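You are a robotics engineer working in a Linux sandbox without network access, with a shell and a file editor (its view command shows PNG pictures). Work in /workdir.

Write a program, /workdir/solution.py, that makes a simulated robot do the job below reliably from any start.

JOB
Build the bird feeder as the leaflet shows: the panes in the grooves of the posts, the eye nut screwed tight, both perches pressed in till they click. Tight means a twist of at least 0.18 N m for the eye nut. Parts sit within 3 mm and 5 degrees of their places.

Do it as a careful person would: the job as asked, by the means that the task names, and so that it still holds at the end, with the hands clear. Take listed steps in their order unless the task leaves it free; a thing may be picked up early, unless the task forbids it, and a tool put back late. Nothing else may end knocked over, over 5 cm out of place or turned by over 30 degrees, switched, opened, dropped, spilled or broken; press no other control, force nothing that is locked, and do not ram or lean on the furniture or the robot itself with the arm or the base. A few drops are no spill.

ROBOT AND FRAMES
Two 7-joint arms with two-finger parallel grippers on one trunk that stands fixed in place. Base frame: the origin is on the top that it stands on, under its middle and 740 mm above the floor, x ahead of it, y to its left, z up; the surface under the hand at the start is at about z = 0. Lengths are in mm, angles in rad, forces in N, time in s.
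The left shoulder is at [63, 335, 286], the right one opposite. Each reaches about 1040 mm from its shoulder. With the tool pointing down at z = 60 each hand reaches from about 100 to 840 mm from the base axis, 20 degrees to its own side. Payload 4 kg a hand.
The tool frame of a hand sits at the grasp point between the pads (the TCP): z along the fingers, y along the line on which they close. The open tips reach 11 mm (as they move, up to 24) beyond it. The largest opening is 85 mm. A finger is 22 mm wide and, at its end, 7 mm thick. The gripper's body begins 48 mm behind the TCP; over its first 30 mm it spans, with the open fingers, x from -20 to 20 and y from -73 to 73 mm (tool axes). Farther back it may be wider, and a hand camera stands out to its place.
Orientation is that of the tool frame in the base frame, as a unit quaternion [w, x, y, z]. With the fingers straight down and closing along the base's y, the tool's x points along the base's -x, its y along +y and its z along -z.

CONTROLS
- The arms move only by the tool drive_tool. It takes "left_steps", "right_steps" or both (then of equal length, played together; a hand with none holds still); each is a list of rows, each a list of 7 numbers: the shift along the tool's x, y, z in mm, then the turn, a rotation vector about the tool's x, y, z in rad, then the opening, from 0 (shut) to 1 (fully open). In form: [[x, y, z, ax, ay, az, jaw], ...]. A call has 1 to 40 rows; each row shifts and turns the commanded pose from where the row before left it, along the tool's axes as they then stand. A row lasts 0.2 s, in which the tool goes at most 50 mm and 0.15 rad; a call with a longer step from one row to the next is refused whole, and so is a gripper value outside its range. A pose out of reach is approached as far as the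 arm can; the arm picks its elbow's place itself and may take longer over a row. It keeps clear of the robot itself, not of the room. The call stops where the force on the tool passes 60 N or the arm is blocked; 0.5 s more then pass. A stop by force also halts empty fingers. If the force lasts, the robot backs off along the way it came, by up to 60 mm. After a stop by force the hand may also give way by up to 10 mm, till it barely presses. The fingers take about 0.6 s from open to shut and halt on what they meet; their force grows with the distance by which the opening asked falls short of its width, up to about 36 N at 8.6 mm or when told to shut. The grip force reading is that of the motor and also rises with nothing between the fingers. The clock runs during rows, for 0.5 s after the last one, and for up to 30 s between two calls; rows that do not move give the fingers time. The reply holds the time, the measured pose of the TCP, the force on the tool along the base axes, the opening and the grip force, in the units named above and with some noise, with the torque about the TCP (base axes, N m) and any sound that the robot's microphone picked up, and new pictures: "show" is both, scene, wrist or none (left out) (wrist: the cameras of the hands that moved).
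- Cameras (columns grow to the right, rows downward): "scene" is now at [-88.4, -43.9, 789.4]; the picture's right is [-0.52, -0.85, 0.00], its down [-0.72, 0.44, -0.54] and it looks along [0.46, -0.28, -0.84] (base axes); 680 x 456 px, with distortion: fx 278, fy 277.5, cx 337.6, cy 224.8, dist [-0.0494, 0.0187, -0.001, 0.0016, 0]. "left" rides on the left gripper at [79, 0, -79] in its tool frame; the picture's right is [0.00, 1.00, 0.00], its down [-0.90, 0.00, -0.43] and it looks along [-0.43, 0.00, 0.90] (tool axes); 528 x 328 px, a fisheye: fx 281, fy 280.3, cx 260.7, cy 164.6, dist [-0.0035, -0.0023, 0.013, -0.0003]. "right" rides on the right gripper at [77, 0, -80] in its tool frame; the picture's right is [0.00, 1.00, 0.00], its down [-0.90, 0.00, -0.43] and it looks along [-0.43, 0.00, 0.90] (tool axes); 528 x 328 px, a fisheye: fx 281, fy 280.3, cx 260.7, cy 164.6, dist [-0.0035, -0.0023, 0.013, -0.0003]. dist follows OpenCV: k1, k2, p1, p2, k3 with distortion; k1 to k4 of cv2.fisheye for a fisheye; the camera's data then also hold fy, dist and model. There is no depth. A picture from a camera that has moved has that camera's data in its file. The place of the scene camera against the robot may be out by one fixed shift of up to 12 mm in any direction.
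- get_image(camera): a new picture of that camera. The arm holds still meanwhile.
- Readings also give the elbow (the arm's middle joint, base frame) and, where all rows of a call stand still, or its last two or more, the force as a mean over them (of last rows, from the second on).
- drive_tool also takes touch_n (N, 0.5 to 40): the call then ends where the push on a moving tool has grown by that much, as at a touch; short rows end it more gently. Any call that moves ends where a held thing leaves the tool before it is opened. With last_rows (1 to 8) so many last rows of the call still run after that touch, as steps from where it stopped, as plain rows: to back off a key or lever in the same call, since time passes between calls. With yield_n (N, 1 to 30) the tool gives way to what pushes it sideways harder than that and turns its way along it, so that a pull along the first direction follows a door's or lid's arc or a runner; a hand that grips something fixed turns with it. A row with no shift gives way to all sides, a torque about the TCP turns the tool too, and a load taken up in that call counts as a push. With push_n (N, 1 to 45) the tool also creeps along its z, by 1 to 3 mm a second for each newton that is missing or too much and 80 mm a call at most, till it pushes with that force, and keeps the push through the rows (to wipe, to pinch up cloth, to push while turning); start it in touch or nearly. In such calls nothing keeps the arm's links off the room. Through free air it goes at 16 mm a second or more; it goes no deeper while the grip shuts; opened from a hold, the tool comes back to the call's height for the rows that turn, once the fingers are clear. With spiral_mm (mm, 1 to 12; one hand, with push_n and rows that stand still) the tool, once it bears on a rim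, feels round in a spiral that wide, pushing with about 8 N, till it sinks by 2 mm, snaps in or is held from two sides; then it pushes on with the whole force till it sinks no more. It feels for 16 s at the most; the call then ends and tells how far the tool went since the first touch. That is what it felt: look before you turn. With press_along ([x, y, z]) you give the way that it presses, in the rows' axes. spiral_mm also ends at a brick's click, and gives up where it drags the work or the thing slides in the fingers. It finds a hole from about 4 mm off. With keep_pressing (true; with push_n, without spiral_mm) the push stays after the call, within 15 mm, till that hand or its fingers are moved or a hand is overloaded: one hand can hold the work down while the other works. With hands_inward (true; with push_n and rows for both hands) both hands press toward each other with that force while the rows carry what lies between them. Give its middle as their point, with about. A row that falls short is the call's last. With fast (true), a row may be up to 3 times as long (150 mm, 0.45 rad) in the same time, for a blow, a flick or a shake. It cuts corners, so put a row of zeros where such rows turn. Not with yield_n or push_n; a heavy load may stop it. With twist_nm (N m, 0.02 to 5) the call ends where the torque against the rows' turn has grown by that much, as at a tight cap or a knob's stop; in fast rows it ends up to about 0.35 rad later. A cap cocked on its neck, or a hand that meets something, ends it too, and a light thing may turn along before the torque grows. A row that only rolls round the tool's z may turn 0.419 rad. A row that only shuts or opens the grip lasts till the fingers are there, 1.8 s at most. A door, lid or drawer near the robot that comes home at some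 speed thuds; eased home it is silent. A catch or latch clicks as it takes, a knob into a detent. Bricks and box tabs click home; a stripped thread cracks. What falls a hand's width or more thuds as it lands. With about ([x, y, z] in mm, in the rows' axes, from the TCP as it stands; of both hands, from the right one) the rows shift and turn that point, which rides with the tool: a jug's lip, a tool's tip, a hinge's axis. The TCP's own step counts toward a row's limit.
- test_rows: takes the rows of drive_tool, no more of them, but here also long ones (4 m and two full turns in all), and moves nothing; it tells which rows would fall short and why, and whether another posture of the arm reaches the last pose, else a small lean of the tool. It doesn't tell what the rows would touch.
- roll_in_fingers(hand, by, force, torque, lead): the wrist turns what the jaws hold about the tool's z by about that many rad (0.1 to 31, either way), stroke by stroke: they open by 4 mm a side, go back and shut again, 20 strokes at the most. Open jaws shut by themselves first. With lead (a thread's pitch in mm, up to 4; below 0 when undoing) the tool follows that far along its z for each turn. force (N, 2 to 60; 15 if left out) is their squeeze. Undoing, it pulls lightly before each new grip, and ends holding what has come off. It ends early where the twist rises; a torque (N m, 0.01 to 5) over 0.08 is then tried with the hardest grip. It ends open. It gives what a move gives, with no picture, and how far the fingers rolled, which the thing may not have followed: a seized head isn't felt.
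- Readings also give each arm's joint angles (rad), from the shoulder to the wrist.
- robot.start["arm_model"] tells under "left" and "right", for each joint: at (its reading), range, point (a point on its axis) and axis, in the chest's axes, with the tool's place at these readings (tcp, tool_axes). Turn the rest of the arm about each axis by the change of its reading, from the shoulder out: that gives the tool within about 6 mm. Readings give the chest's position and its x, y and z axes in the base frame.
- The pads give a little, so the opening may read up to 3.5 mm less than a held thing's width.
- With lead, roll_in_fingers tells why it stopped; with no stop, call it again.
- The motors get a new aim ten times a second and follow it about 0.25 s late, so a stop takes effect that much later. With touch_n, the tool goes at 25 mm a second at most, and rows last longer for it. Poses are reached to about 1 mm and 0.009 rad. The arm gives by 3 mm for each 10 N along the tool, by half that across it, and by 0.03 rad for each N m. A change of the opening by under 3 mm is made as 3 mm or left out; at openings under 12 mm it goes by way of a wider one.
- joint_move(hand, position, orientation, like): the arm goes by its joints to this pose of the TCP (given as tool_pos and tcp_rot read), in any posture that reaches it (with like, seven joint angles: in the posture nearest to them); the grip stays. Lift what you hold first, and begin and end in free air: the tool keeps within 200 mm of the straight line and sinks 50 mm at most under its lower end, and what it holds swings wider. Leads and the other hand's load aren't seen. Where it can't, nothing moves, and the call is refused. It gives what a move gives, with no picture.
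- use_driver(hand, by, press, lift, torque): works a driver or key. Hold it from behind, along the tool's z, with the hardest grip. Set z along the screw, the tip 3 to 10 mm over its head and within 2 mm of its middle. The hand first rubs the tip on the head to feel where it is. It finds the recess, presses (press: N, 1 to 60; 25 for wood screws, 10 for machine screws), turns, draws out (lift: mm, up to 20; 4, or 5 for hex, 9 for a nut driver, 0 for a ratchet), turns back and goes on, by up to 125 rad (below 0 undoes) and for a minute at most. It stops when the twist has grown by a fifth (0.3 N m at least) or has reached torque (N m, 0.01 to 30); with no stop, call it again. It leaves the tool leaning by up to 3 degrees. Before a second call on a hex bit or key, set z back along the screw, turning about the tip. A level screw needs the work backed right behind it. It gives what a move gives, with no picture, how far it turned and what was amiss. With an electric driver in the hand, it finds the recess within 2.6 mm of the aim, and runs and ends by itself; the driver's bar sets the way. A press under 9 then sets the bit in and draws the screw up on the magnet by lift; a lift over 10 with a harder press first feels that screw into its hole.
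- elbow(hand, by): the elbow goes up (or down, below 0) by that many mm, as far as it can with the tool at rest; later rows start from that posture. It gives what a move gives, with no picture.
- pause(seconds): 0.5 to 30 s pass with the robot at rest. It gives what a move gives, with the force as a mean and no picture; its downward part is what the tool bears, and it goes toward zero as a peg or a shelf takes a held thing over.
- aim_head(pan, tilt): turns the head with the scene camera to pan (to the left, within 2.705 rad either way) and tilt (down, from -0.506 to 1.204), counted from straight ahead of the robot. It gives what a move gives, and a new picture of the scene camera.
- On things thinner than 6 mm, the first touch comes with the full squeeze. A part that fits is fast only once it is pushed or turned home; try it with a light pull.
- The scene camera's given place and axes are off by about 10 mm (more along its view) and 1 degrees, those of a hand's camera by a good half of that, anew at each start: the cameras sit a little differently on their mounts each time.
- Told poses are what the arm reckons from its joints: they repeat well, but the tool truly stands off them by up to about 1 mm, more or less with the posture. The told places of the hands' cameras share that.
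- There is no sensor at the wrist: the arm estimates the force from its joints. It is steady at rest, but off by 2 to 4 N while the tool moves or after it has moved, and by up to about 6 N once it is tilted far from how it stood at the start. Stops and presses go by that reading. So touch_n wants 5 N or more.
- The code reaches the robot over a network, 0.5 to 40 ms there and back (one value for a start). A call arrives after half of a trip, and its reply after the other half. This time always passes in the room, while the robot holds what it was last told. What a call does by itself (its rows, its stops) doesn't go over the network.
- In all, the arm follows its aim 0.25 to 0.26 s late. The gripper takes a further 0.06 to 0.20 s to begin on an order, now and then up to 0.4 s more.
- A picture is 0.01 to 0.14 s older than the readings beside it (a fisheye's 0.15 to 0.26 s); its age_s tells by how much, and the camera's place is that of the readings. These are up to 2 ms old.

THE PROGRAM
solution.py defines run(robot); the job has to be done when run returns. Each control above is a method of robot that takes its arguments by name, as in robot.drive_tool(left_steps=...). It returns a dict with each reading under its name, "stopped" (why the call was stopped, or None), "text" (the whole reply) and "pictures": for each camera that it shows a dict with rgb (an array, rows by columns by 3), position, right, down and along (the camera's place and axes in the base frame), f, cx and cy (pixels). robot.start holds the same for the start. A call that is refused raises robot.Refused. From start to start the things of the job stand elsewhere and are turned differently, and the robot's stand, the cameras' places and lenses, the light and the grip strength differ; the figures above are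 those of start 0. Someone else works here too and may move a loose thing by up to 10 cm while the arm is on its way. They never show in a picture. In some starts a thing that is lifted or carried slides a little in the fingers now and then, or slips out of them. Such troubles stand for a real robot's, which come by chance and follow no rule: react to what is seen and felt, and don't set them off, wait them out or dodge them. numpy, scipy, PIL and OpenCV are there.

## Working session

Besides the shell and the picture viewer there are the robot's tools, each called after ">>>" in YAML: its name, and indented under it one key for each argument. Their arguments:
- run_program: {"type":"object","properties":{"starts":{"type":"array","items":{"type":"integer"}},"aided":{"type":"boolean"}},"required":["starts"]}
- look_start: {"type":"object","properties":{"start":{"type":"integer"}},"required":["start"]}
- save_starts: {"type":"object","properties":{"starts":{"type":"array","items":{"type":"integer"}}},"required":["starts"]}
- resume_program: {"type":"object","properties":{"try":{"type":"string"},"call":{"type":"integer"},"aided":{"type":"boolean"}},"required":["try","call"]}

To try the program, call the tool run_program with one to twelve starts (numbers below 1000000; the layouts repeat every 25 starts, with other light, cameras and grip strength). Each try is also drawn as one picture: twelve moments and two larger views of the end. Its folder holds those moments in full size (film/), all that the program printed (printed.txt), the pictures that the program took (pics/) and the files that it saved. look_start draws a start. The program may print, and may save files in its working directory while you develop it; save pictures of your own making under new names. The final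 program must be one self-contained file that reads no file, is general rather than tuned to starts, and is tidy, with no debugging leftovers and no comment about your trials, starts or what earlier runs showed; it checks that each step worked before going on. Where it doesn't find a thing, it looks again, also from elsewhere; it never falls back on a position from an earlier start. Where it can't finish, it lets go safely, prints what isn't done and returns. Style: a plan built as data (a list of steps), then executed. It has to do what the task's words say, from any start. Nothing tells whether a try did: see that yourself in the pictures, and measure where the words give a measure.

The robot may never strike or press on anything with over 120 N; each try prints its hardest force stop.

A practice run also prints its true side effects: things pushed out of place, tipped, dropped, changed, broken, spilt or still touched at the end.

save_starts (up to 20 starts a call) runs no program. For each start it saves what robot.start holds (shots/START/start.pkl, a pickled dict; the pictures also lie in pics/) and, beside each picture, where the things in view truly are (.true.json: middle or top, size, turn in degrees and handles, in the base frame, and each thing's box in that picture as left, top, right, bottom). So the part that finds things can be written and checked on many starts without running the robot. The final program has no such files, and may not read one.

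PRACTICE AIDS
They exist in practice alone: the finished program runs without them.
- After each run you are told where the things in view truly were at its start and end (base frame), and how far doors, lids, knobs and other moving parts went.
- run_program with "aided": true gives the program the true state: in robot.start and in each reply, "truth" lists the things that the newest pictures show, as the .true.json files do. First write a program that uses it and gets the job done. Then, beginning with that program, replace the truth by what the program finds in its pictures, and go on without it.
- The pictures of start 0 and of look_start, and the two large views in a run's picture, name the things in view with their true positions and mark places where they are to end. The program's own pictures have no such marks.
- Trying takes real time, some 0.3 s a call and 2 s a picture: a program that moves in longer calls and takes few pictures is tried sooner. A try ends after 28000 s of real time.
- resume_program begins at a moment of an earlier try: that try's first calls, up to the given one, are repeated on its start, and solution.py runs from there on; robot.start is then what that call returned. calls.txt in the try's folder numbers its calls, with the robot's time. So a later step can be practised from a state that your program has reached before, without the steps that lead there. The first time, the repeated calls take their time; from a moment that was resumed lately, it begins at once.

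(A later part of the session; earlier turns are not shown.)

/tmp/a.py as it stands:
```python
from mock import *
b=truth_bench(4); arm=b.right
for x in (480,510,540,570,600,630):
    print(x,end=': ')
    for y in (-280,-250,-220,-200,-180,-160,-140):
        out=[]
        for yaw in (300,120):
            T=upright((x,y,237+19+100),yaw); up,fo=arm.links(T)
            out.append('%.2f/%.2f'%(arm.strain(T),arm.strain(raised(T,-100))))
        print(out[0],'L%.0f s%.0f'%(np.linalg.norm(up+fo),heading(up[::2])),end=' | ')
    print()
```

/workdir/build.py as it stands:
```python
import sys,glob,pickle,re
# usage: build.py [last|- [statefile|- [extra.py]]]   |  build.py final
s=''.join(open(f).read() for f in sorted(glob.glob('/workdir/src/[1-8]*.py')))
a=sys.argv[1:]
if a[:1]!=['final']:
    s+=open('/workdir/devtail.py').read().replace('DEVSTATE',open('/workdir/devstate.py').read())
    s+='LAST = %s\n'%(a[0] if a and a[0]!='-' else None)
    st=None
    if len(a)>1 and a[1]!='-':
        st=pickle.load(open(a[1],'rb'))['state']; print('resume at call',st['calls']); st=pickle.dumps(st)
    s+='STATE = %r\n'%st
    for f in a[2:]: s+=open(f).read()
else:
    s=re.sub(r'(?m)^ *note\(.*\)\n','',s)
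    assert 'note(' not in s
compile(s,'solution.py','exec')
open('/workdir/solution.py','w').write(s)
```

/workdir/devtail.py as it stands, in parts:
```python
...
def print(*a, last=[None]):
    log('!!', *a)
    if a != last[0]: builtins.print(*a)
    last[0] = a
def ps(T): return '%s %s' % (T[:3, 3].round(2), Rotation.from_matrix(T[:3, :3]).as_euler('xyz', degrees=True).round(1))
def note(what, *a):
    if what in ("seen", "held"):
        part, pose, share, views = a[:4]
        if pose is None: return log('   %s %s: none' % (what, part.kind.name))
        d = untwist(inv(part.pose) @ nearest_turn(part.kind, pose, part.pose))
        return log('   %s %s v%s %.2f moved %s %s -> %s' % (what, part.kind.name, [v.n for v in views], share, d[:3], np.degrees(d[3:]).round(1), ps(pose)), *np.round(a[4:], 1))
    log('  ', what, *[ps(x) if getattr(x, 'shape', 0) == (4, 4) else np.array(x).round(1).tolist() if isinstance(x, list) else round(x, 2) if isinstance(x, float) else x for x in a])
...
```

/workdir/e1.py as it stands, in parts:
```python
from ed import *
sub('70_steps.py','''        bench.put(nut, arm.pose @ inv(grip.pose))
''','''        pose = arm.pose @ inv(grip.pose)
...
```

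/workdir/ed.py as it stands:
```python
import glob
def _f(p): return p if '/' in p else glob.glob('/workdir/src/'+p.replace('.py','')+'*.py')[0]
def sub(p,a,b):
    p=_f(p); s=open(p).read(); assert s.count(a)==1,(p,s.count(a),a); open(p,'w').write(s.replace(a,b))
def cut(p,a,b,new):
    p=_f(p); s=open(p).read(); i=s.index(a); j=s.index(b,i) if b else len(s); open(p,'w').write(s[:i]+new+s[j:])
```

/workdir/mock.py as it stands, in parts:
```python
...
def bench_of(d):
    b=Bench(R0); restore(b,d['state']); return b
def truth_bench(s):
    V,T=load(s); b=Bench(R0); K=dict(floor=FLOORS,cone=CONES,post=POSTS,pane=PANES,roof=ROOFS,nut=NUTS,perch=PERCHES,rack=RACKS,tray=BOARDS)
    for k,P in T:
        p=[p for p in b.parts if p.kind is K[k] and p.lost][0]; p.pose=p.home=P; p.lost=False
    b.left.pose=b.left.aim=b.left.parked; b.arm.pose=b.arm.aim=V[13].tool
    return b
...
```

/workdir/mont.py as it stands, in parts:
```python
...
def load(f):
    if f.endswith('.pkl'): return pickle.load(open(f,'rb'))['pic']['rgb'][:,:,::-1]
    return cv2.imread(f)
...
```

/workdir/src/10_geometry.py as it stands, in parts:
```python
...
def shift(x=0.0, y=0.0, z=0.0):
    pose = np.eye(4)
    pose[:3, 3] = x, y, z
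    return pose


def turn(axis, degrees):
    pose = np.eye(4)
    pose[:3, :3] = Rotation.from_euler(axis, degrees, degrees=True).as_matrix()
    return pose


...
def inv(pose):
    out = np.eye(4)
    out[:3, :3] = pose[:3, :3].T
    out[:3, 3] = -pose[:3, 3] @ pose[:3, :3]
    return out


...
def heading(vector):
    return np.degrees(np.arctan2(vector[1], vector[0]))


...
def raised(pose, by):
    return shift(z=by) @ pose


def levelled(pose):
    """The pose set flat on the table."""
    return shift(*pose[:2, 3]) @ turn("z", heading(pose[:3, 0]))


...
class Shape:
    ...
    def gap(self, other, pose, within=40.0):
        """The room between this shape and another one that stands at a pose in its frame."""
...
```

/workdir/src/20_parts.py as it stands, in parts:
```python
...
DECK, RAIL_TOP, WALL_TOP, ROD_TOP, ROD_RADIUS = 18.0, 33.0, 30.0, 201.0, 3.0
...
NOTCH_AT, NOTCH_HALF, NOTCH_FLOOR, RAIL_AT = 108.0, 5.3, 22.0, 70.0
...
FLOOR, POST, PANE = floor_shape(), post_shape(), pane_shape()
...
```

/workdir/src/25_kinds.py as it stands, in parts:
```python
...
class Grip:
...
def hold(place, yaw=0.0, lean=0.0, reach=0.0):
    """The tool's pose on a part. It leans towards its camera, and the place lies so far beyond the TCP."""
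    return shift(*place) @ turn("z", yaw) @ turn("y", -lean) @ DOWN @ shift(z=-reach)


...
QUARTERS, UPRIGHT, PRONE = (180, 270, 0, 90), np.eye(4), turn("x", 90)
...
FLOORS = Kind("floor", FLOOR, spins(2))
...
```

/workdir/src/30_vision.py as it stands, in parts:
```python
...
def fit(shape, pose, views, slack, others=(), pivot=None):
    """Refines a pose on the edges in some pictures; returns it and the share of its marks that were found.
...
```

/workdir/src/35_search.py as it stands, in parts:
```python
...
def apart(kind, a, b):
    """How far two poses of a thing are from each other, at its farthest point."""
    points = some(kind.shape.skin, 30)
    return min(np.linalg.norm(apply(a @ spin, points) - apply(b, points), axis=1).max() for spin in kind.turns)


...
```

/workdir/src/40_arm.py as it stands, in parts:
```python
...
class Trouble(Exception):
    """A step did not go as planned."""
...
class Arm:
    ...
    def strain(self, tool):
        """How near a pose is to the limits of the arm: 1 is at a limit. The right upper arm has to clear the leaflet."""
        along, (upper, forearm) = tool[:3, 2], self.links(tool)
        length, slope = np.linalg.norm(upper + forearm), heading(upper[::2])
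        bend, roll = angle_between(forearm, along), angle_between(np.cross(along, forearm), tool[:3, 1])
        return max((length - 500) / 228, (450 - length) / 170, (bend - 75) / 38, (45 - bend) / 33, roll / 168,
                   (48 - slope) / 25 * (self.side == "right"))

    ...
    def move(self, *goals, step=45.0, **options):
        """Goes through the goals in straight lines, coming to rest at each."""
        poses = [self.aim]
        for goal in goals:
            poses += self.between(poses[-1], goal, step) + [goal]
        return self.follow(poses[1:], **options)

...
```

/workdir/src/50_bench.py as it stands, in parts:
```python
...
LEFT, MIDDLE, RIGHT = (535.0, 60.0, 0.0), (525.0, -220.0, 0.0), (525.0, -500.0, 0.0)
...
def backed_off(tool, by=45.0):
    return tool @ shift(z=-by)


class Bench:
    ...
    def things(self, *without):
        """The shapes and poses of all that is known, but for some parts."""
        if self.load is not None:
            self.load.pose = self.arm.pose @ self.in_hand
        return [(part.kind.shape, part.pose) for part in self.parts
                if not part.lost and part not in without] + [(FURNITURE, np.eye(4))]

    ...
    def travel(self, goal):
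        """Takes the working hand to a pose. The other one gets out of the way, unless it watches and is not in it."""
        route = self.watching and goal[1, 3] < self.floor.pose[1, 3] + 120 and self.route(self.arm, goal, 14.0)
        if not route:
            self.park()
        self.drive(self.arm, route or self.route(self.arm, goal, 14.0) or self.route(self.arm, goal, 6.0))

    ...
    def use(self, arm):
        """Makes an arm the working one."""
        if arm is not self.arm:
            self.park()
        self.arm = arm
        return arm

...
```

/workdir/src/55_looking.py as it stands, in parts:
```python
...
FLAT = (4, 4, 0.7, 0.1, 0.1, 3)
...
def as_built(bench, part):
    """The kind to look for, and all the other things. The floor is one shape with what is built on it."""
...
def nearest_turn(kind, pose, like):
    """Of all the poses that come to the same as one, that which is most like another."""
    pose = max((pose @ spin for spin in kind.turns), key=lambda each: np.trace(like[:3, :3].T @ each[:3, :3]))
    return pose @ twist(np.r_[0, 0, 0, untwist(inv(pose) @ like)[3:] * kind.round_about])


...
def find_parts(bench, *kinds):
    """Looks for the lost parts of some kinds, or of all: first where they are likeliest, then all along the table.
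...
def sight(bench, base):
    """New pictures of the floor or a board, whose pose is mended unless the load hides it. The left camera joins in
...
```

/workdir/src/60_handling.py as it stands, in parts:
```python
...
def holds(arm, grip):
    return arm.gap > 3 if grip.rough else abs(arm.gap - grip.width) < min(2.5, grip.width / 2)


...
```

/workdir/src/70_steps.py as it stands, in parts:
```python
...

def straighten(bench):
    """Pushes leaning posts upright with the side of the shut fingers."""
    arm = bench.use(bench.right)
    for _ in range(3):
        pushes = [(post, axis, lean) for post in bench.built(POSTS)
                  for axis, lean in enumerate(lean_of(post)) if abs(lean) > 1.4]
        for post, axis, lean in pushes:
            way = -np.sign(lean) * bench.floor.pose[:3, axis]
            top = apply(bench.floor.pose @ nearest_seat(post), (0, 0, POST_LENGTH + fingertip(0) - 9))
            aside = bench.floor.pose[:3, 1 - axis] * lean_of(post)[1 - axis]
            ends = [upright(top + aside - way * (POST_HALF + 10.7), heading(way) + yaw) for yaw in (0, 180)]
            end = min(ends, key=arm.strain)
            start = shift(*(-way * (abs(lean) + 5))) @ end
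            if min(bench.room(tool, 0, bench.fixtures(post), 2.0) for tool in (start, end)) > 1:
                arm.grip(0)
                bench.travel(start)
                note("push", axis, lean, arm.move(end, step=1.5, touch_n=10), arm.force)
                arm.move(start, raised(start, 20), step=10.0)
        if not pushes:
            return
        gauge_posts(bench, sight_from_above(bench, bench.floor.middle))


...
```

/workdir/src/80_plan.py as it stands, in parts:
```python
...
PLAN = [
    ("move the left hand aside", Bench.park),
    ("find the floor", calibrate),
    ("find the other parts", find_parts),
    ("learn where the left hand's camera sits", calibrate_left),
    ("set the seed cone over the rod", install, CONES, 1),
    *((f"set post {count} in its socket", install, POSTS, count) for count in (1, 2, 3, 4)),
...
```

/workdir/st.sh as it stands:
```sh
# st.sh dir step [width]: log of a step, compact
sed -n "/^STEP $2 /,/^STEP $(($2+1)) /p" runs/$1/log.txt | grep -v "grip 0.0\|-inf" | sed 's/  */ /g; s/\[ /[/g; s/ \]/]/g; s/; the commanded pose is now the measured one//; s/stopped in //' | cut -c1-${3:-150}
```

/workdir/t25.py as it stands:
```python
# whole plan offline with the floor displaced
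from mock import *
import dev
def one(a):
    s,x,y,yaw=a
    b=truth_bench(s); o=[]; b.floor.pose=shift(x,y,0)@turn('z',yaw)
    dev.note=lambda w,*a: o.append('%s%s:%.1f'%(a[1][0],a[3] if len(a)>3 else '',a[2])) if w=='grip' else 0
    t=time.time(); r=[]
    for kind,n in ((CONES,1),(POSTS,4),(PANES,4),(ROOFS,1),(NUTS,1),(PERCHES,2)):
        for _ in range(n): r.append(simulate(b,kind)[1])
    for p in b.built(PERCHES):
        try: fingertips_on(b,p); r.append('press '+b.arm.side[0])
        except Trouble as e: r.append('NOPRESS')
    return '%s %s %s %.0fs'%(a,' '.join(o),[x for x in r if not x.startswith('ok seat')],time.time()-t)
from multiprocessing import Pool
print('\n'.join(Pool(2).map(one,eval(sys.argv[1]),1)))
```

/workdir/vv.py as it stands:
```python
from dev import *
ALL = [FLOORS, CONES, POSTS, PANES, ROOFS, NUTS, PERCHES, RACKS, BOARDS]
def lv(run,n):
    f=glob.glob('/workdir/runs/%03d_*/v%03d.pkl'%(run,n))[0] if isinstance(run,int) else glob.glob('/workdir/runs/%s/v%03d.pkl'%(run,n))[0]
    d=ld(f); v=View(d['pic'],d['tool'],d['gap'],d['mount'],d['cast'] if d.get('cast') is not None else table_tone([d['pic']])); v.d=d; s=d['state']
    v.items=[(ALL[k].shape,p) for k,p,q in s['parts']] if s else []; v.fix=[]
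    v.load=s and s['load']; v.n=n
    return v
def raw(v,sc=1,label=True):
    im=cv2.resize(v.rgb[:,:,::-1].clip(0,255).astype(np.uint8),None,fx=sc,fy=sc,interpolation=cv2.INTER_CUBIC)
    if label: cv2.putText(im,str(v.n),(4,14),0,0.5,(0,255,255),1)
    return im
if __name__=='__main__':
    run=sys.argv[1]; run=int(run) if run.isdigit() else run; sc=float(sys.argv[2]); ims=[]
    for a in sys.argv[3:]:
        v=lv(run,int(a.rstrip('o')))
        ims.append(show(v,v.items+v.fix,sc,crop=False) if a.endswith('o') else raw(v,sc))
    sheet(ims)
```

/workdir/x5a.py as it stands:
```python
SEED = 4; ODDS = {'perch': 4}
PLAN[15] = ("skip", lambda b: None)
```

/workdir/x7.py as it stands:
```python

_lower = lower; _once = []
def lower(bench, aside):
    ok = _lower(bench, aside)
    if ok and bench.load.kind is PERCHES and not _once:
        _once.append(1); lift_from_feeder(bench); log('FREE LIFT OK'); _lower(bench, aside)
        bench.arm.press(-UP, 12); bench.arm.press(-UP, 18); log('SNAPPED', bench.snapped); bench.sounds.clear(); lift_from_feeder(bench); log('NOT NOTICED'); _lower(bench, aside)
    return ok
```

```bash
cd /workdir && cp /tmp/a.py a0.py && python3 a0.py
```

```text
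480: 0.67/0.67 L568 s75 | 0.65/0.65 L572 s74 | 0.63/0.63 L577 s74 | 0.61/0.61 L581 s73 | 0.60/0.60 L586 s73 | 0.58/0.58 L591 s72 | 0.57/0.57 L597 s71 | 
510: 0.68/0.68 L591 s71 | 0.65/0.65 L594 s70 | 0.63/0.63 L599 s70 | 0.62/0.62 L603 s69 | 0.60/0.60 L607 s69 | 0.59/0.59 L613 s68 | 0.58/0.58 L619 s67 | 
540: 0.68/0.68 L614 s66 | 0.66/0.66 L617 s66 | 0.64/0.64 L622 s65 | 0.62/0.62 L626 s65 | 0.61/0.61 L630 s64 | 0.60/0.60 L635 s64 | 0.62/0.59 L641 s63 | 
570: 0.68/0.68 L638 s62 | 0.66/0.66 L641 s62 | 0.64/0.64 L645 s61 | 0.65/0.63 L649 s60 | 0.67/0.62 L653 s60 | 0.69/0.60 L658 s59 | 0.72/0.59 L663 s58 | 
600: 0.71/0.68 L662 s57 | 0.72/0.66 L665 s57 | 0.74/0.65 L669 s56 | 0.76/0.63 L673 s55 | 0.78/0.62 L677 s55 | 0.80/0.61 L682 s54 | 0.82/0.60 L687 s53 | 
630: 0.82/0.68 L687 s52 | 0.83/0.67 L689 s51 | 0.85/0.65 L694 s50 | 0.86/0.65 L697 s50 | 0.88/0.67 L701 s49 | 0.90/0.69 L706 s48 | 0.92/0.71 L711 s47 | 
```

```bash
cd /workdir && sed -i "s/if not x.startswith('ok seat')/if not x.startswith(('seat','press l')) or 'NO' in x/" t25.py && OMP_NUM_THREADS=1 timeout 560 python3 t25.py "[(7,x,y,w) for x in (570,600) for y in (-265,-200) for w in (-20,-10,20)]" | sed 's/ r0:[0-9.]*//g' | cut -c1-200
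```

```text
multiprocessing.pool.RemoteTraceback: 
"""
Traceback (most recent call last):
  File "SRC", line 1093, in play
AttributeError: type object 'R0' has no attribute 'drive_tool'

During handling of the above exception, another exception occurred:

Traceback (most recent call last):
  File "/workdir/t25.py", line 12, in one
    try: fingertips_on(b,p); r.append('press '+b.arm.side[0])
         ~~~~~~~~~~~~~^^^^^
  File "SRC", line 2163, in fingertips_on
  File "SRC", line 1351, in use
  File "SRC", line 1346, in park
  File "SRC", line 1310, in drive
  File "SRC", line 1118, in move
  File "SRC", line 1111, in follow
  File "SRC", line 1094, in play
AttributeError: type object 'R0' has no attribute 'Refused'
"""

The above exception was the direct cause of the following exception:

Traceback (most recent call last):
  File "/workdir/t25.py", line 16, in <module>
    print('\n'.join(Pool(2).map(one,eval(sys.argv[1]),1)))
                    ~~~~~~~~~~~^^^^^^^^^^^^^^^^^^^^^^^^^
AttributeError: type object 'R0' has no attribute 'Refused'
```

```bash
cd /workdir && sed -i "s/^def one(a):/Bench.park=lambda s: setattr(s.other(s.arm),'pose',s.other(s.arm).parked)\ndef one(a):/" t25.py && OMP_NUM_THREADS=1 timeout 560 python3 t25.py "[(7,x,y,w) for x in (545,570,600) for y in (-265,-200) for w in (-20,-10,20)]" | sed 's/ r0:[0-9.]*//g' | cut -c1-200
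```

```text
(7, 545, -265, -20) r1:5.1 l0:5.4 l:-inf r27:2.1 [] 23s
(7, 545, -265, -10) r1:5.2 l0:5.4 l26:-1.4 [] 14s
(7, 545, -265, 20) r1:5.2 l20:2.9 l49:4.2 [] 16s
(7, 545, -200, -20) r1:4.8 l0:4.8 l26:-2.2 [] 14s
(7, 545, -200, -10) r1:5.2 l0:5.4 l27:2.6 [] 15s
(7, 545, -200, 20) r1:5.2 l0:3.6 l17:2.9 [] 14s
(7, 570, -265, -20) r1:5.1 r1:3.8 l0:5.4 l:-inf r27:1.6 [] 26s
(7, 570, -265, -10) r1:5.2 r4:3.3 l0:5.4 l26:-2.1 [] 17s
(7, 570, -265, 20) r1:5.2 r4:3.2 l27:3.0 l49:4.1 [] 25s
(7, 570, -200, -20) r1:4.8 r1:3.3 r4:3.8 l0:4.7 l:-inf r:-inf l0:5.2 ['home:l0'] 19s
(7, 570, -200, -10) r1:5.2 r1:3.5 r4:3.5 l0:5.4 l26:-1.5 [] 18s
(7, 570, -200, 20) r1:5.2 r4:2.6 r1:4.0 l0:3.2 l23:3.0 [] 9s
(7, 600, -265, -20) r1:4.9 r1:3.0 r4:3.7 l0:5.4 l:-inf r27:-1.6 ['press r'] 27s
(7, 600, -265, -10) r1:5.1 r1:3.2 r4:3.1 r1:4.0 l0:5.4 l:-inf r26:-2.4 [] 25s
(7, 600, -265, 20) r1:5.2 r1:3.9 r4:2.8 r1:3.3 l27:3.0 l49:4.1 [] 20s
(7, 600, -200, -20) r1:4.5 r4:3.8 r4:3.8 r1:4.0 l0:5.1 l:-inf r:-inf l0:5.2 ['home:l0'] 19s
(7, 600, -200, -10) r1:4.6 r4:3.8 r4:3.4 r1:3.8 l0:5.4 l26:-2.1 [] 16s
(7, 600, -200, 20) r1:5.2 r1:3.5 r4:1.8 r1:3.2 l0:2.9 l27:3.2 [] 12s
```

```bash
cd /workdir && cat > a0.py <<'EOF'
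from mock import *
b=truth_bench(4)
def stretch(F):
    T=F@hold((NOTCH_AT,15,NOTCH_FLOOR+40),90,-55,40)
    return b.left.strain(T), b.right.strain(F@hold((0,0,ROD_TOP+190),180)), T
print(ps(stretch(shift(500,-200,0))[2]))
for x in (523,545,570,600,620,645):
    print(x,end=': ')
    for y in (-265,-200):
        for w in (-20,-10,0,10,20): print('%.2f'%stretch(shift(x,y,0)@turn('z',w))[0],end=' ')
        print('R %.2f'%stretch(shift(x,y,0))[1],end=' | ')
    print()
import json
for s in range(25):
    for f in glob.glob('shots/%d/pics/*scene*.true.json'%s)[:1]:
        j=json.load(open(f)); j=j if isinstance(j,list) else j.get('things',j)
        t=[t for t in j if 'floor' in t['name']][0]; m=t['middle']; w=[v for k,v in t.items() if 'turn' in k or 'yaw' in k][0]-90
        print(s,m[:2],w,'%.2f'%stretch(shift(*m[:2])@turn('z',w))[0],end='; ')
EOF
python3 a0.py
```

```text
[ 608.   -152.23   84.94] rpy [-180.  -55.  -90.]
523: 1.11 0.87 0.66 0.73 0.82 R 0.55 | 0.99 0.75 0.71 0.77 0.85 R 0.59 | 
545: 1.20 0.96 0.71 0.70 0.78 R 0.62 | 1.08 0.84 0.68 0.74 0.82 R 0.66 | 
570: 1.30 1.05 0.81 0.66 0.74 R 0.70 | 1.18 0.94 0.70 0.71 0.78 R 0.75 | 
600: 1.41 1.17 0.93 0.69 0.70 R 0.81 | 1.30 1.07 0.82 0.67 0.74 R 0.85 | 
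620: 1.49 1.25 1.01 0.77 0.66 R 0.88 | 1.39 1.15 0.91 0.66 0.71 R 0.92 | 
645: 1.59 1.35 1.11 0.87 0.64 R 0.96 | 1.49 1.25 1.01 0.77 0.67 R 1.08 | Traceback (most recent call last):
  File "/workdir/a0.py", line 17, in <module>
    t=[t for t in j if 'floor' in t['name']][0]; m=t['middle']; w=[v for k,v in t.items() if 'turn' in k or 'yaw' in k][0]-90
                                                   ~^^^^^^^^^^
KeyError: 'middle'
```

```bash
cd /workdir && python3 - <<'EOF'
import json,glob
f=glob.glob('shots/0/pics/*scene*.true.json')[0]; j=json.load(open(f)); j=j if isinstance(j,list) else j.get('things',j); print([t for t in j if 'floor' in t['name']][0])
EOF
sed -i "s/m=t\['middle'\]/m=[v for k,v in t.items() if 'mid' in k or 'cent' in k or 'pos' in k][0]/" a0.py; python3 a0.py | tail -1
```

```text
{'name': 'bird feeder floor', 'centre': [519.0, -181.0, 101.0], 'size': [150.0, 244.0, 201.0], 'yaw': 84.0, 'tilt': 0, 'foot_top_z': [0.0, 201.0], 'box': [253, 162, 318, 238]}
0 [519.0, -181.0] -6.0 0.69; 1 [543.0, -229.0] 5.0 0.69; 2 [512.0, -213.0] -1.0 0.70; 3 [510.0, -196.0] 5.0 0.75; 4 [505.0, -218.0] 15.0 0.82; 5 [533.0, -203.0] 2.0 0.70; 6 [517.0, -220.0] 7.0 0.74; 7 [549.0, -228.0] 5.0 0.69; 8 [511.0, -252.0] -4.0 0.66; 9 [527.0, -226.0] 1.0 0.69; 10 [538.0, -210.0] 14.0 0.77; 11 [511.0, -220.0] 2.0 0.72; 12 [539.0, -229.0] 13.0 0.75; 13 [526.0, -216.0] -15.0 0.91; 14 [504.0, -190.0] -1.0 0.73; 15 [519.0, -230.0] 7.0 0.73; 16 [513.0, -219.0] 2.0 0.72; 17 [528.0, -230.0] 10.0 0.74; 18 [522.0, -249.0] -3.0 0.66; 19 [527.0, -245.0] 9.0 0.73; 20 [508.0, -267.0] 10.0 0.74; 21 [514.0, -242.0] -6.0 0.69; 22 [525.0, -189.0] -6.0 0.68; 23 [507.0, -185.0] -3.0 0.72; 24 [524.0, -211.0] -20.0 1.01; 
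```

```bash
cd /workdir && grep -n "ROD_" src/20_parts.py | head -3; python3 - <<'EOF'
from ed import *
sub('70_steps','''def straighten(bench):
''','''def draw_in(bench):
    """If the far notches or the space over the rod are hardly in reach, eases the floor nearer and squares it, by its rod."""
    find_parts(bench, FLOORS)
    floor = nearest_turn(FLOORS, bench.floor.pose, UPRIGHT)
    strain = max(bench.left.strain(floor @ hold((NOTCH_AT, 15, NOTCH_FLOOR + 40), 90, -55, 40)),
                 bench.right.strain(floor @ hold((0, 0, ROD_TOP + 190), 180)))
    goal = shift(np.clip(MIDDLE[0] - floor[0, 3], -35, 0)) @ floor @ turn("z", np.clip(-heading(floor[:3, 0]), 0, 18))
    note("strain", strain, floor, goal)
    if strain < 0.94 or any(FLOOR.gap(shape, inv(goal) @ pose, 3.0) < 3 for shape, pose in bench.things(bench.floor)):
        return
    arm, grip = bench.use(bench.right), Grip(hold((0, 0, ROD_TOP - 8), 180), 2 * ROD_RADIUS, 30)
    arm.opening = grip.opening
    bench.travel(backed_off(floor @ grip.pose))
    sight(bench, bench.floor)
    tool = nearest_turn(FLOORS, bench.floor.pose, floor) @ grip.pose
    bench.floor.lost = True
    try:
        arm.move(tool, step=8.0)
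        arm.grip(0)
        if holds(arm, grip):
            arm.move(raised(tool, 4), raised(goal @ grip.pose, 4), goal @ grip.pose, step=3.0)
    finally:
        arm.grip(grip.opening)
        arm.move(backed_off(arm.aim), step=12.0)
    find_parts(bench, FLOORS)
    if apart(FLOORS, goal, bench.floor.pose) > 20:
        raise Trouble("the floor has not come along")


def straighten(bench):
''')
sub('80_plan','''    ("set the seed cone''','''    ("bring the floor within easy reach", draw_in),
    ("set the seed cone''')
EOF
sed -i 's/PLAN\[15\]/PLAN[16]/' x5a.py; cat >> x7.py <<'EOF'
del PLAN[4]
EOF
python3 build.py - runs/035_start118/s18.pkl x7.py
```

```text
5:DECK, RAIL_TOP, WALL_TOP, ROD_TOP, ROD_RADIUS = 18.0, 33.0, 30.0, 201.0, 3.0
33:    shape.solid(circle(ROD_RADIUS, DECK, 8), circle(ROD_RADIUS, ROD_TOP, 8), skin=4)
34:    shape.line((0, 0, ROD_TOP - 20), (0, 0, ROD_TOP - 2), ROD_RADIUS)
resume at call 482
```

>>> resume_program:
  try: "035_start118"
  call: 482
  aided: true

```text
start 118: the program ran to its end; ended at 1276 s after 160 calls; force stops 0; side effects: none; picture: runs/036_start118/film.png
truly, at the start (base frame, mm): bird feeder floor middle [522.0, -249.0, 101.0], turned 87.0 degrees; seed cone middle [631.0, -25.0, 28.0], turned 85.0 degrees; grooved post middle [632.0, -606.0, 76.0], turned 88.0 degrees; feeder pane middle [435.0, -439.0, 58.0], turned 88.0 degrees; grooved post middle [635.0, -541.0, 76.0], turned 88.0 degrees; feeder pane middle [431.0, -563.0, 58.0], turned 88.0 degrees; grooved post middle [637.0, -476.0, 76.0], turned 178.0 degrees; feeder pane middle [535.0, -442.0, 58.0], turned 88.0 degrees; grooved post middle [639.0, -411.0, 76.0], turned -2.0 degrees; feeder pane middle [531.0, -566.0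, 58.0], turned 88.0 degrees; feeder roof middle [477.0, 118.0, 42.0], turned 85.0 degrees; eye nut middle [495.0, -24.0, 27.0], turned 85.0 degrees; round perch middle [607.0, 113.0, 21.0], turned 85.0 degrees; round perch middle [657.0, 109.0, 21.0], turned 85.0 degrees; leaflet middle [250.0, -214.0, 133.0], turned 90.0 degrees; cream parts board middle [531.0, -504.0, 13.0], turned 88.0 degrees
truly, at the end (base frame, mm): bird feeder floor middle [606.0, -177.0, 101.0], turned 100.0 degrees; seed cone middle [606.0, -178.0, 38.0], turned 109.0 degrees; grooved post middle [660.0, -214.0, 67.0], turned 101.0 degrees; feeder pane middle [598.0, -132.0, 80.0], turned -170.0 degrees; grooved post middle [569.0, -231.0, 67.0], turned 10.0 degrees; feeder pane middle [614.0, -223.0, 80.0], turned -170.0 degrees; grooved post middle [643.0, -124.0, 67.0], turned -170.0 degrees; feeder pane middle [561.0, -186.0, 80.0], turned 100.0 degrees; grooved post middle [553.0, -140.0, 67.0], turned -80.0 degrees; feeder pane middle [652.0, -169.0, 80.0], turned -80.0 degrees; feeder roof middle [605.0, -177.0, 161.0], turned 10.0 degrees; eye nut middle [606.0, -177.0, 214.0], turned 43.0 degrees; round perch middle [712.0, -158.0, 27.0], turned 101.0 degrees; round perch middle [500.0, -197.0, 27.0], turned 100.0 degrees; scrap tray middle [280.0, 315.0, 23.0], turned 90.0 degrees; teal t-shirt middle [264.0, -746.0, 44.0], its own corners (two of the hem, then the upper outer ends) [[257.0, -748.0, 33.0], [251.0, -743.0, 7.0], [325.0, -756.0, 6.0], [181.0, -777.0, 6.0]], the middle of its top edge [262.0, -804.0, 7.0], 15% lying open
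press perch 2 in: the perch did not click
press perch 2 in: the perch does not seem to sit as it should
press perch 2 in: the perch did not click
press perch 2 in: the floor is not where it was
press perch 2 in: the perch does not seem to sit as it should
press perch 2 in: the perch did not click
press perch 2 in: the perch does not seem to sit as it should
GAVE UP at 19 press perch 2 in
```

```bash
cd /workdir && sh st.sh 036_start118 18 170 | grep -v settle; sh st.sh 036_start118 19 150 | grep -v settle | head -60
```

```text
STEP 18 lay perch 2 in its notches after call 482 t 0 cpu 1
 grip 3.0 left -1.33 26 [611.5 156.51 35.91] [-180. -55. -94.6] [709.97 -181.83 42.99] [-154.8 -52.2 -114.2] 6.0
 seen perch v[91] 0.98 moved [-1.57 0.39 0.19] [0. -0.2 0.1] -> [607.59 112.35 19.85] [-0. -0.2 85.6]
 gripped 10.1 [0.32 0.27 -0.03]
 seen floor v[92] 0.91 moved [-0.58 -1.72 -0.18] [-0.1 0.1 0.3] -> [602.99 -219.28 -0.18] [0. -0. -3.5]
 held perch v[92] 0.98 moved [-0.07 -0.01 0.45] [0. 0.3 0.1] -> [711.15 -224.34 55.15] [-15.3 0.2 86.3] 8.2 7.1 0.0
 entered False 7.5 [-2.7 -1.8 0.4] [0 0] [0.91 -0.17 -3.63]
 lowered 7.5 [-2.7 -1.8 0.4]
 lifted 0.76 0.7
FREE LIFT OK
 entered False 6.9 [-2.8 -0.7 0.4] [0 0] [-0.03 0.2 -4.08]
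 lowered 6.9 [-2.8 -0.7 0.4]
 [503 t966] heard: snap
SNAPPED True
 lifted 0.92 0.95
NOT NOTICED
 entered False 6.5 [-2.2 0.7 -6.1] [0 0] [0.41 0.64 -4.54]
 lowered 6.5 [-2.2 0.7 -6.1]
 seen floor v[97] 0.93 moved [0.4 2.97 0.54] [-0.2 -0.2 -0.2] -> [603.57 -216.34 0.36] [-0.2 -0.2 -3.7]
 seen perch v[97] 0.97 moved [-0. 0.94 -2.24] [-0. 0. 0.] -> [710.94 -223.25 25.31] [-15.2 0.2 86.3]
 inspected 0.97 [-0. 0.94 -2.24 -0. 0.02 0.02]
STEP 19 press perch 2 in after call 514 t 985.4 cpu 8
STEP 19 press perch 2 in after call 514 t 985.4 cpu 8
 press left 2.19 [715.26 -160.3 55.65] [-179.7 -55.2 -94.]
 touch [1.14 -0.1 -1.05] [-4.4 -1. 0.9]
 pressed 15 [1.44 -0.1 -1.45] [-9.1 3. 11.6]
 pressed 25 [2.74 -1. -1.75] [-13.1 4.7 21.6]
 pressed 35 [4.84 -2. -2.25] [-13.4 5.5 31.5]
!! press perch 2 in: the perch did not click
 seen floor v[98] 0.60 moved [3.17 1.59 -0.16] [0.3 -0.1 4.6] -> [606.84 -214.95 0.21] [0.1 -0.2 0.8]
 seen perch v[98] 0.85 moved [1.9 -0.29 0.41] [-0. 0. -0.2] -> [714.54 -211.52 25.73] [-15.2 -0.2 90.6]
 inspected 0.85 [1.9 0.65 -1.83 -0. 0.03 -0.2]
!! press perch 2 in: the perch does not seem to sit as it should
 seen floor v[99, 100, 101] 0.89 moved [-0.4 10.49 -0.1] [-0.3 0.1 -0.1] -> [606.29 -204.47 0.14] [-0.2 -0.2 0.8]
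 seen perch v[99, 100, 101] 0.93 moved [8.1 -0.35 0.95] [0. 0.5 0.2] -> [714.55 -203.42 26.76] [-0.2 0.4 90.7]
 elbow 8.44 5.26 [579.2 -165.6 319.3] [179.9 -3.4 131.6] [578.63 -165.37 319.34] [180. -3.5 131.9]
 seen perch v[102, 103, 104] 0.98 moved [-0.25 -0.15 0.45] [0. -0.6 -0.3] -> [714.58 -203.67 27.24] [-15.2 -0.3 90.6]
 press left 3.15 [713.26 -139.85 55.39] [-179.7 -55.2 -89.5]
 touch [0.64 -0.45 -1.19] [-3.5 1.6 1.9]
 pressed 15 [1.34 -0.85 -1.29] [-5.2 3.1 12.2]
 pressed 25 [1.74 -0.75 -1.59] [-10.5 7. 22.9]
 pressed 35 [4.54 -2.65 -2.09] [-11.5 5.7 30.6]
!! press perch 2 in: the perch did not click
 seen floor v[105] 0.92 moved [0.73 10.04 0.27] [0.1 -0. 3.4] -> [606.88 -194.42 0.37] [-0.1 -0.2 4.2]
 seen perch v[105] 0.99 moved [1.04 1.09 -1.85] [0. 0. 0.2] -> [714.29 -186.19 25.42] [-15.2 -0.3 94.1]
 inspected 0.99 [0.32 0.79 -2.17 -0. -0.36 -0.16]
 press left 3.93 [709.81 -123.6 55.7] [-179.7 -55.1 -86.1]
 touch [1.39 0.9 -1.3] [-4.6 -2.1 0.2]
 pressed 15 [2.19 0.2 -1.6] [-9.6 3.2 13.4]
 pressed 25 [4.29 -1.3 -1.9] [-8.4 3.1 21.9]
 pressed 35 [5.39 -1.7 -2.2] [-11. 5.1 32.6]
!! press perch 2 in: the perch did not click
 seen floor v[106] 0.54 moved [-2.33 -2.69 0.22] [0.1 -0. 6.] -> [604.75 -197.27 0.59] [-0. -0.2 10.2]
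!! press perch 2 in: the floor is not where it was
 seen floor v[107, 108, 109] 0.51 moved [-3.49 5.4 -0.14] [0.1 -0. 5.9] -> [603.01 -189.28 0.21] [-0.1 -0.2 10.1]
 seen floor v[110, 111, 112] 0.85 moved [-4.57 15.34 0.06] [-0.1 0. 6.] -> [601.2 -179.45 0.39] [-0.2 -0.2 10.2]
 seen floor v[113] 0.92 moved [0.29 0.09 0.05] [-0. 0. -0.1] -> [601.47 -179.31 0.44] [-0.2 -0.1 10.1]
 seen perch v[113] 1.00 moved [-0.12 -0.02 -0.41] [0. 0. 0.1] -> [707.61 -160.08 25.03] [-15.2 -0.1 100.1]
 inspected 1.0 [0.21 0.76 -2.58 -0. -0.36 -0.08]
!! press perch 2 in: the perch does not seem to sit as it should
 seen floor v[114, 115, 116] 0.89 moved [-0.4 -0.06 0.02] [-0. -0. 0.2] -> [601.08 -179.44 0.46] [-0.3 -0.2 10.3]
 seen perch v[114, 115, 116] 0.95 moved [-0.36 -0.35 0.95] [-0. 0.2 0.2] -> [707.77 -160.43 26.03] [-15.2 0.1 100.3]
 elbow 16.53 4.66 [574.8 -117.3 319.2] [179.9 -3.2 136.9] [574.76 -117.83 319.18] [180. -3.4 136.9]
 seen perch v[117, 118, 119] 0.96 moved [-0.47 -0.63 1.4] [0. -0.3 -0.2] -> [708.09 -160.85 27.55] [-15.2 -0.2 100.2]
 press left 4.89 [698.61 -112.75 55.67] [179.7 55.3 100.]
 [603 t1189] touch [699.0, -112.8, 54.5] f [-2.0, -0.1, -1.6] m [-0.48, 0.02, 0.22] row 12 (left hand)
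 touch [0.39 -0.05 -1.17] [-2. -0.1 -1.6]
 pressed 15 [1.79 -0.75 -1.57] [-5.5 3.1 12.2]
 pressed 25 [1.99 -0.75 -1.87] [-11.3 7.8 23.2]
 pressed 35 [2.59 -1.65 -2.27] [-16.1 11.6 33.9]
 [607 t1194] stops so far: 1 | row 3 (left hand): the arm was blocked
 pressed 45 [5.19 -2.45 -1.57] [-4.6 2.7 -0.9]
 [608 t1196] stops so far: 1
!! press perch 2 in: the perch did not click
 [609 t1202] stops so far: 1
 [610 t1203] stops so far: 1
 [611 t1204] stops so far: 1
 [612 t1207] stops so far: 1
 [613 t1208] stops so far: 1
 seen floor v[120] 0.92 moved [2.07 -1.4 0.06] [0.1 0. -0.6] -> [603.37 -180.45 0.53] [-0.2 -0.1 9.7]
 seen perch v[120] 0.96 moved [0.75 0.76 -0.78] [0. -0. 0.2] -> [709.94 -162.37 26.61] [-15.2 -0.3 99.8]
 inspected 0.96 [-0.13 0.16 -1.17 -0. -0.52 -0.]
```

```bash
cd /workdir && cat > a0.py <<'EOF'
from mock import *
for n in (93,94,95,96):
    v=lv('036_start118',n); b=bench_of(v.d); kind,others=as_built(b,b.floor)
    p,s=fit(kind.shape,levelled(b.floor.pose),[v],FLAT,others); print(n,ps(v.tool),v.gap,'|',ps(p),round(s,2))
    p,s=fit(kind.shape,levelled(b.floor.pose),[v],(3,3,6,3,3,2),others); print('    ',ps(p),round(s,2))
EOF
python3 a0.py; python3 vv.py 036_start118 1.5 95o 96o
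```

```text
93 [ 710.3 -182.2   50.1] rpy [-155.36  -52.18 -113.43] 10.1 | [ 603.76 -218.54    0.26] rpy [-0.   -0.08 -3.54] 0.76
     [ 604.21 -217.07    0.19] rpy [-0.4  -0.57 -3.78] 0.82
94 [ 710.3 -182.3   64.6] rpy [-155.21  -52.23 -113.52] 10.1 | [ 603.28 -218.9    -0.06] rpy [ 0.   -0.03 -3.56] 0.7
     [ 603.36 -219.34   -0.41] rpy [ 0.5  -0.06 -3.65] 0.7
95 [ 710.5 -183.2   41.8] rpy [-154.02  -52.81 -114.9 ] 10.1 | [ 603.74 -218.82   -0.25] rpy [ 0.01 -0.03 -3.84] 0.92
     [ 603.89 -218.05    0.29] rpy [ 0.5  -0.24 -3.94] 0.96
96 [ 709.9 -182.    42. ] rpy [-154.83  -52.1  -113.78] 10.1 | [ 603.49 -217.56    0.05] rpy [ 0.    0.   -3.59] 0.95
     [ 603.5  -217.53    0.4 ] rpy [ 0.36  0.03 -3.58] 0.98
```

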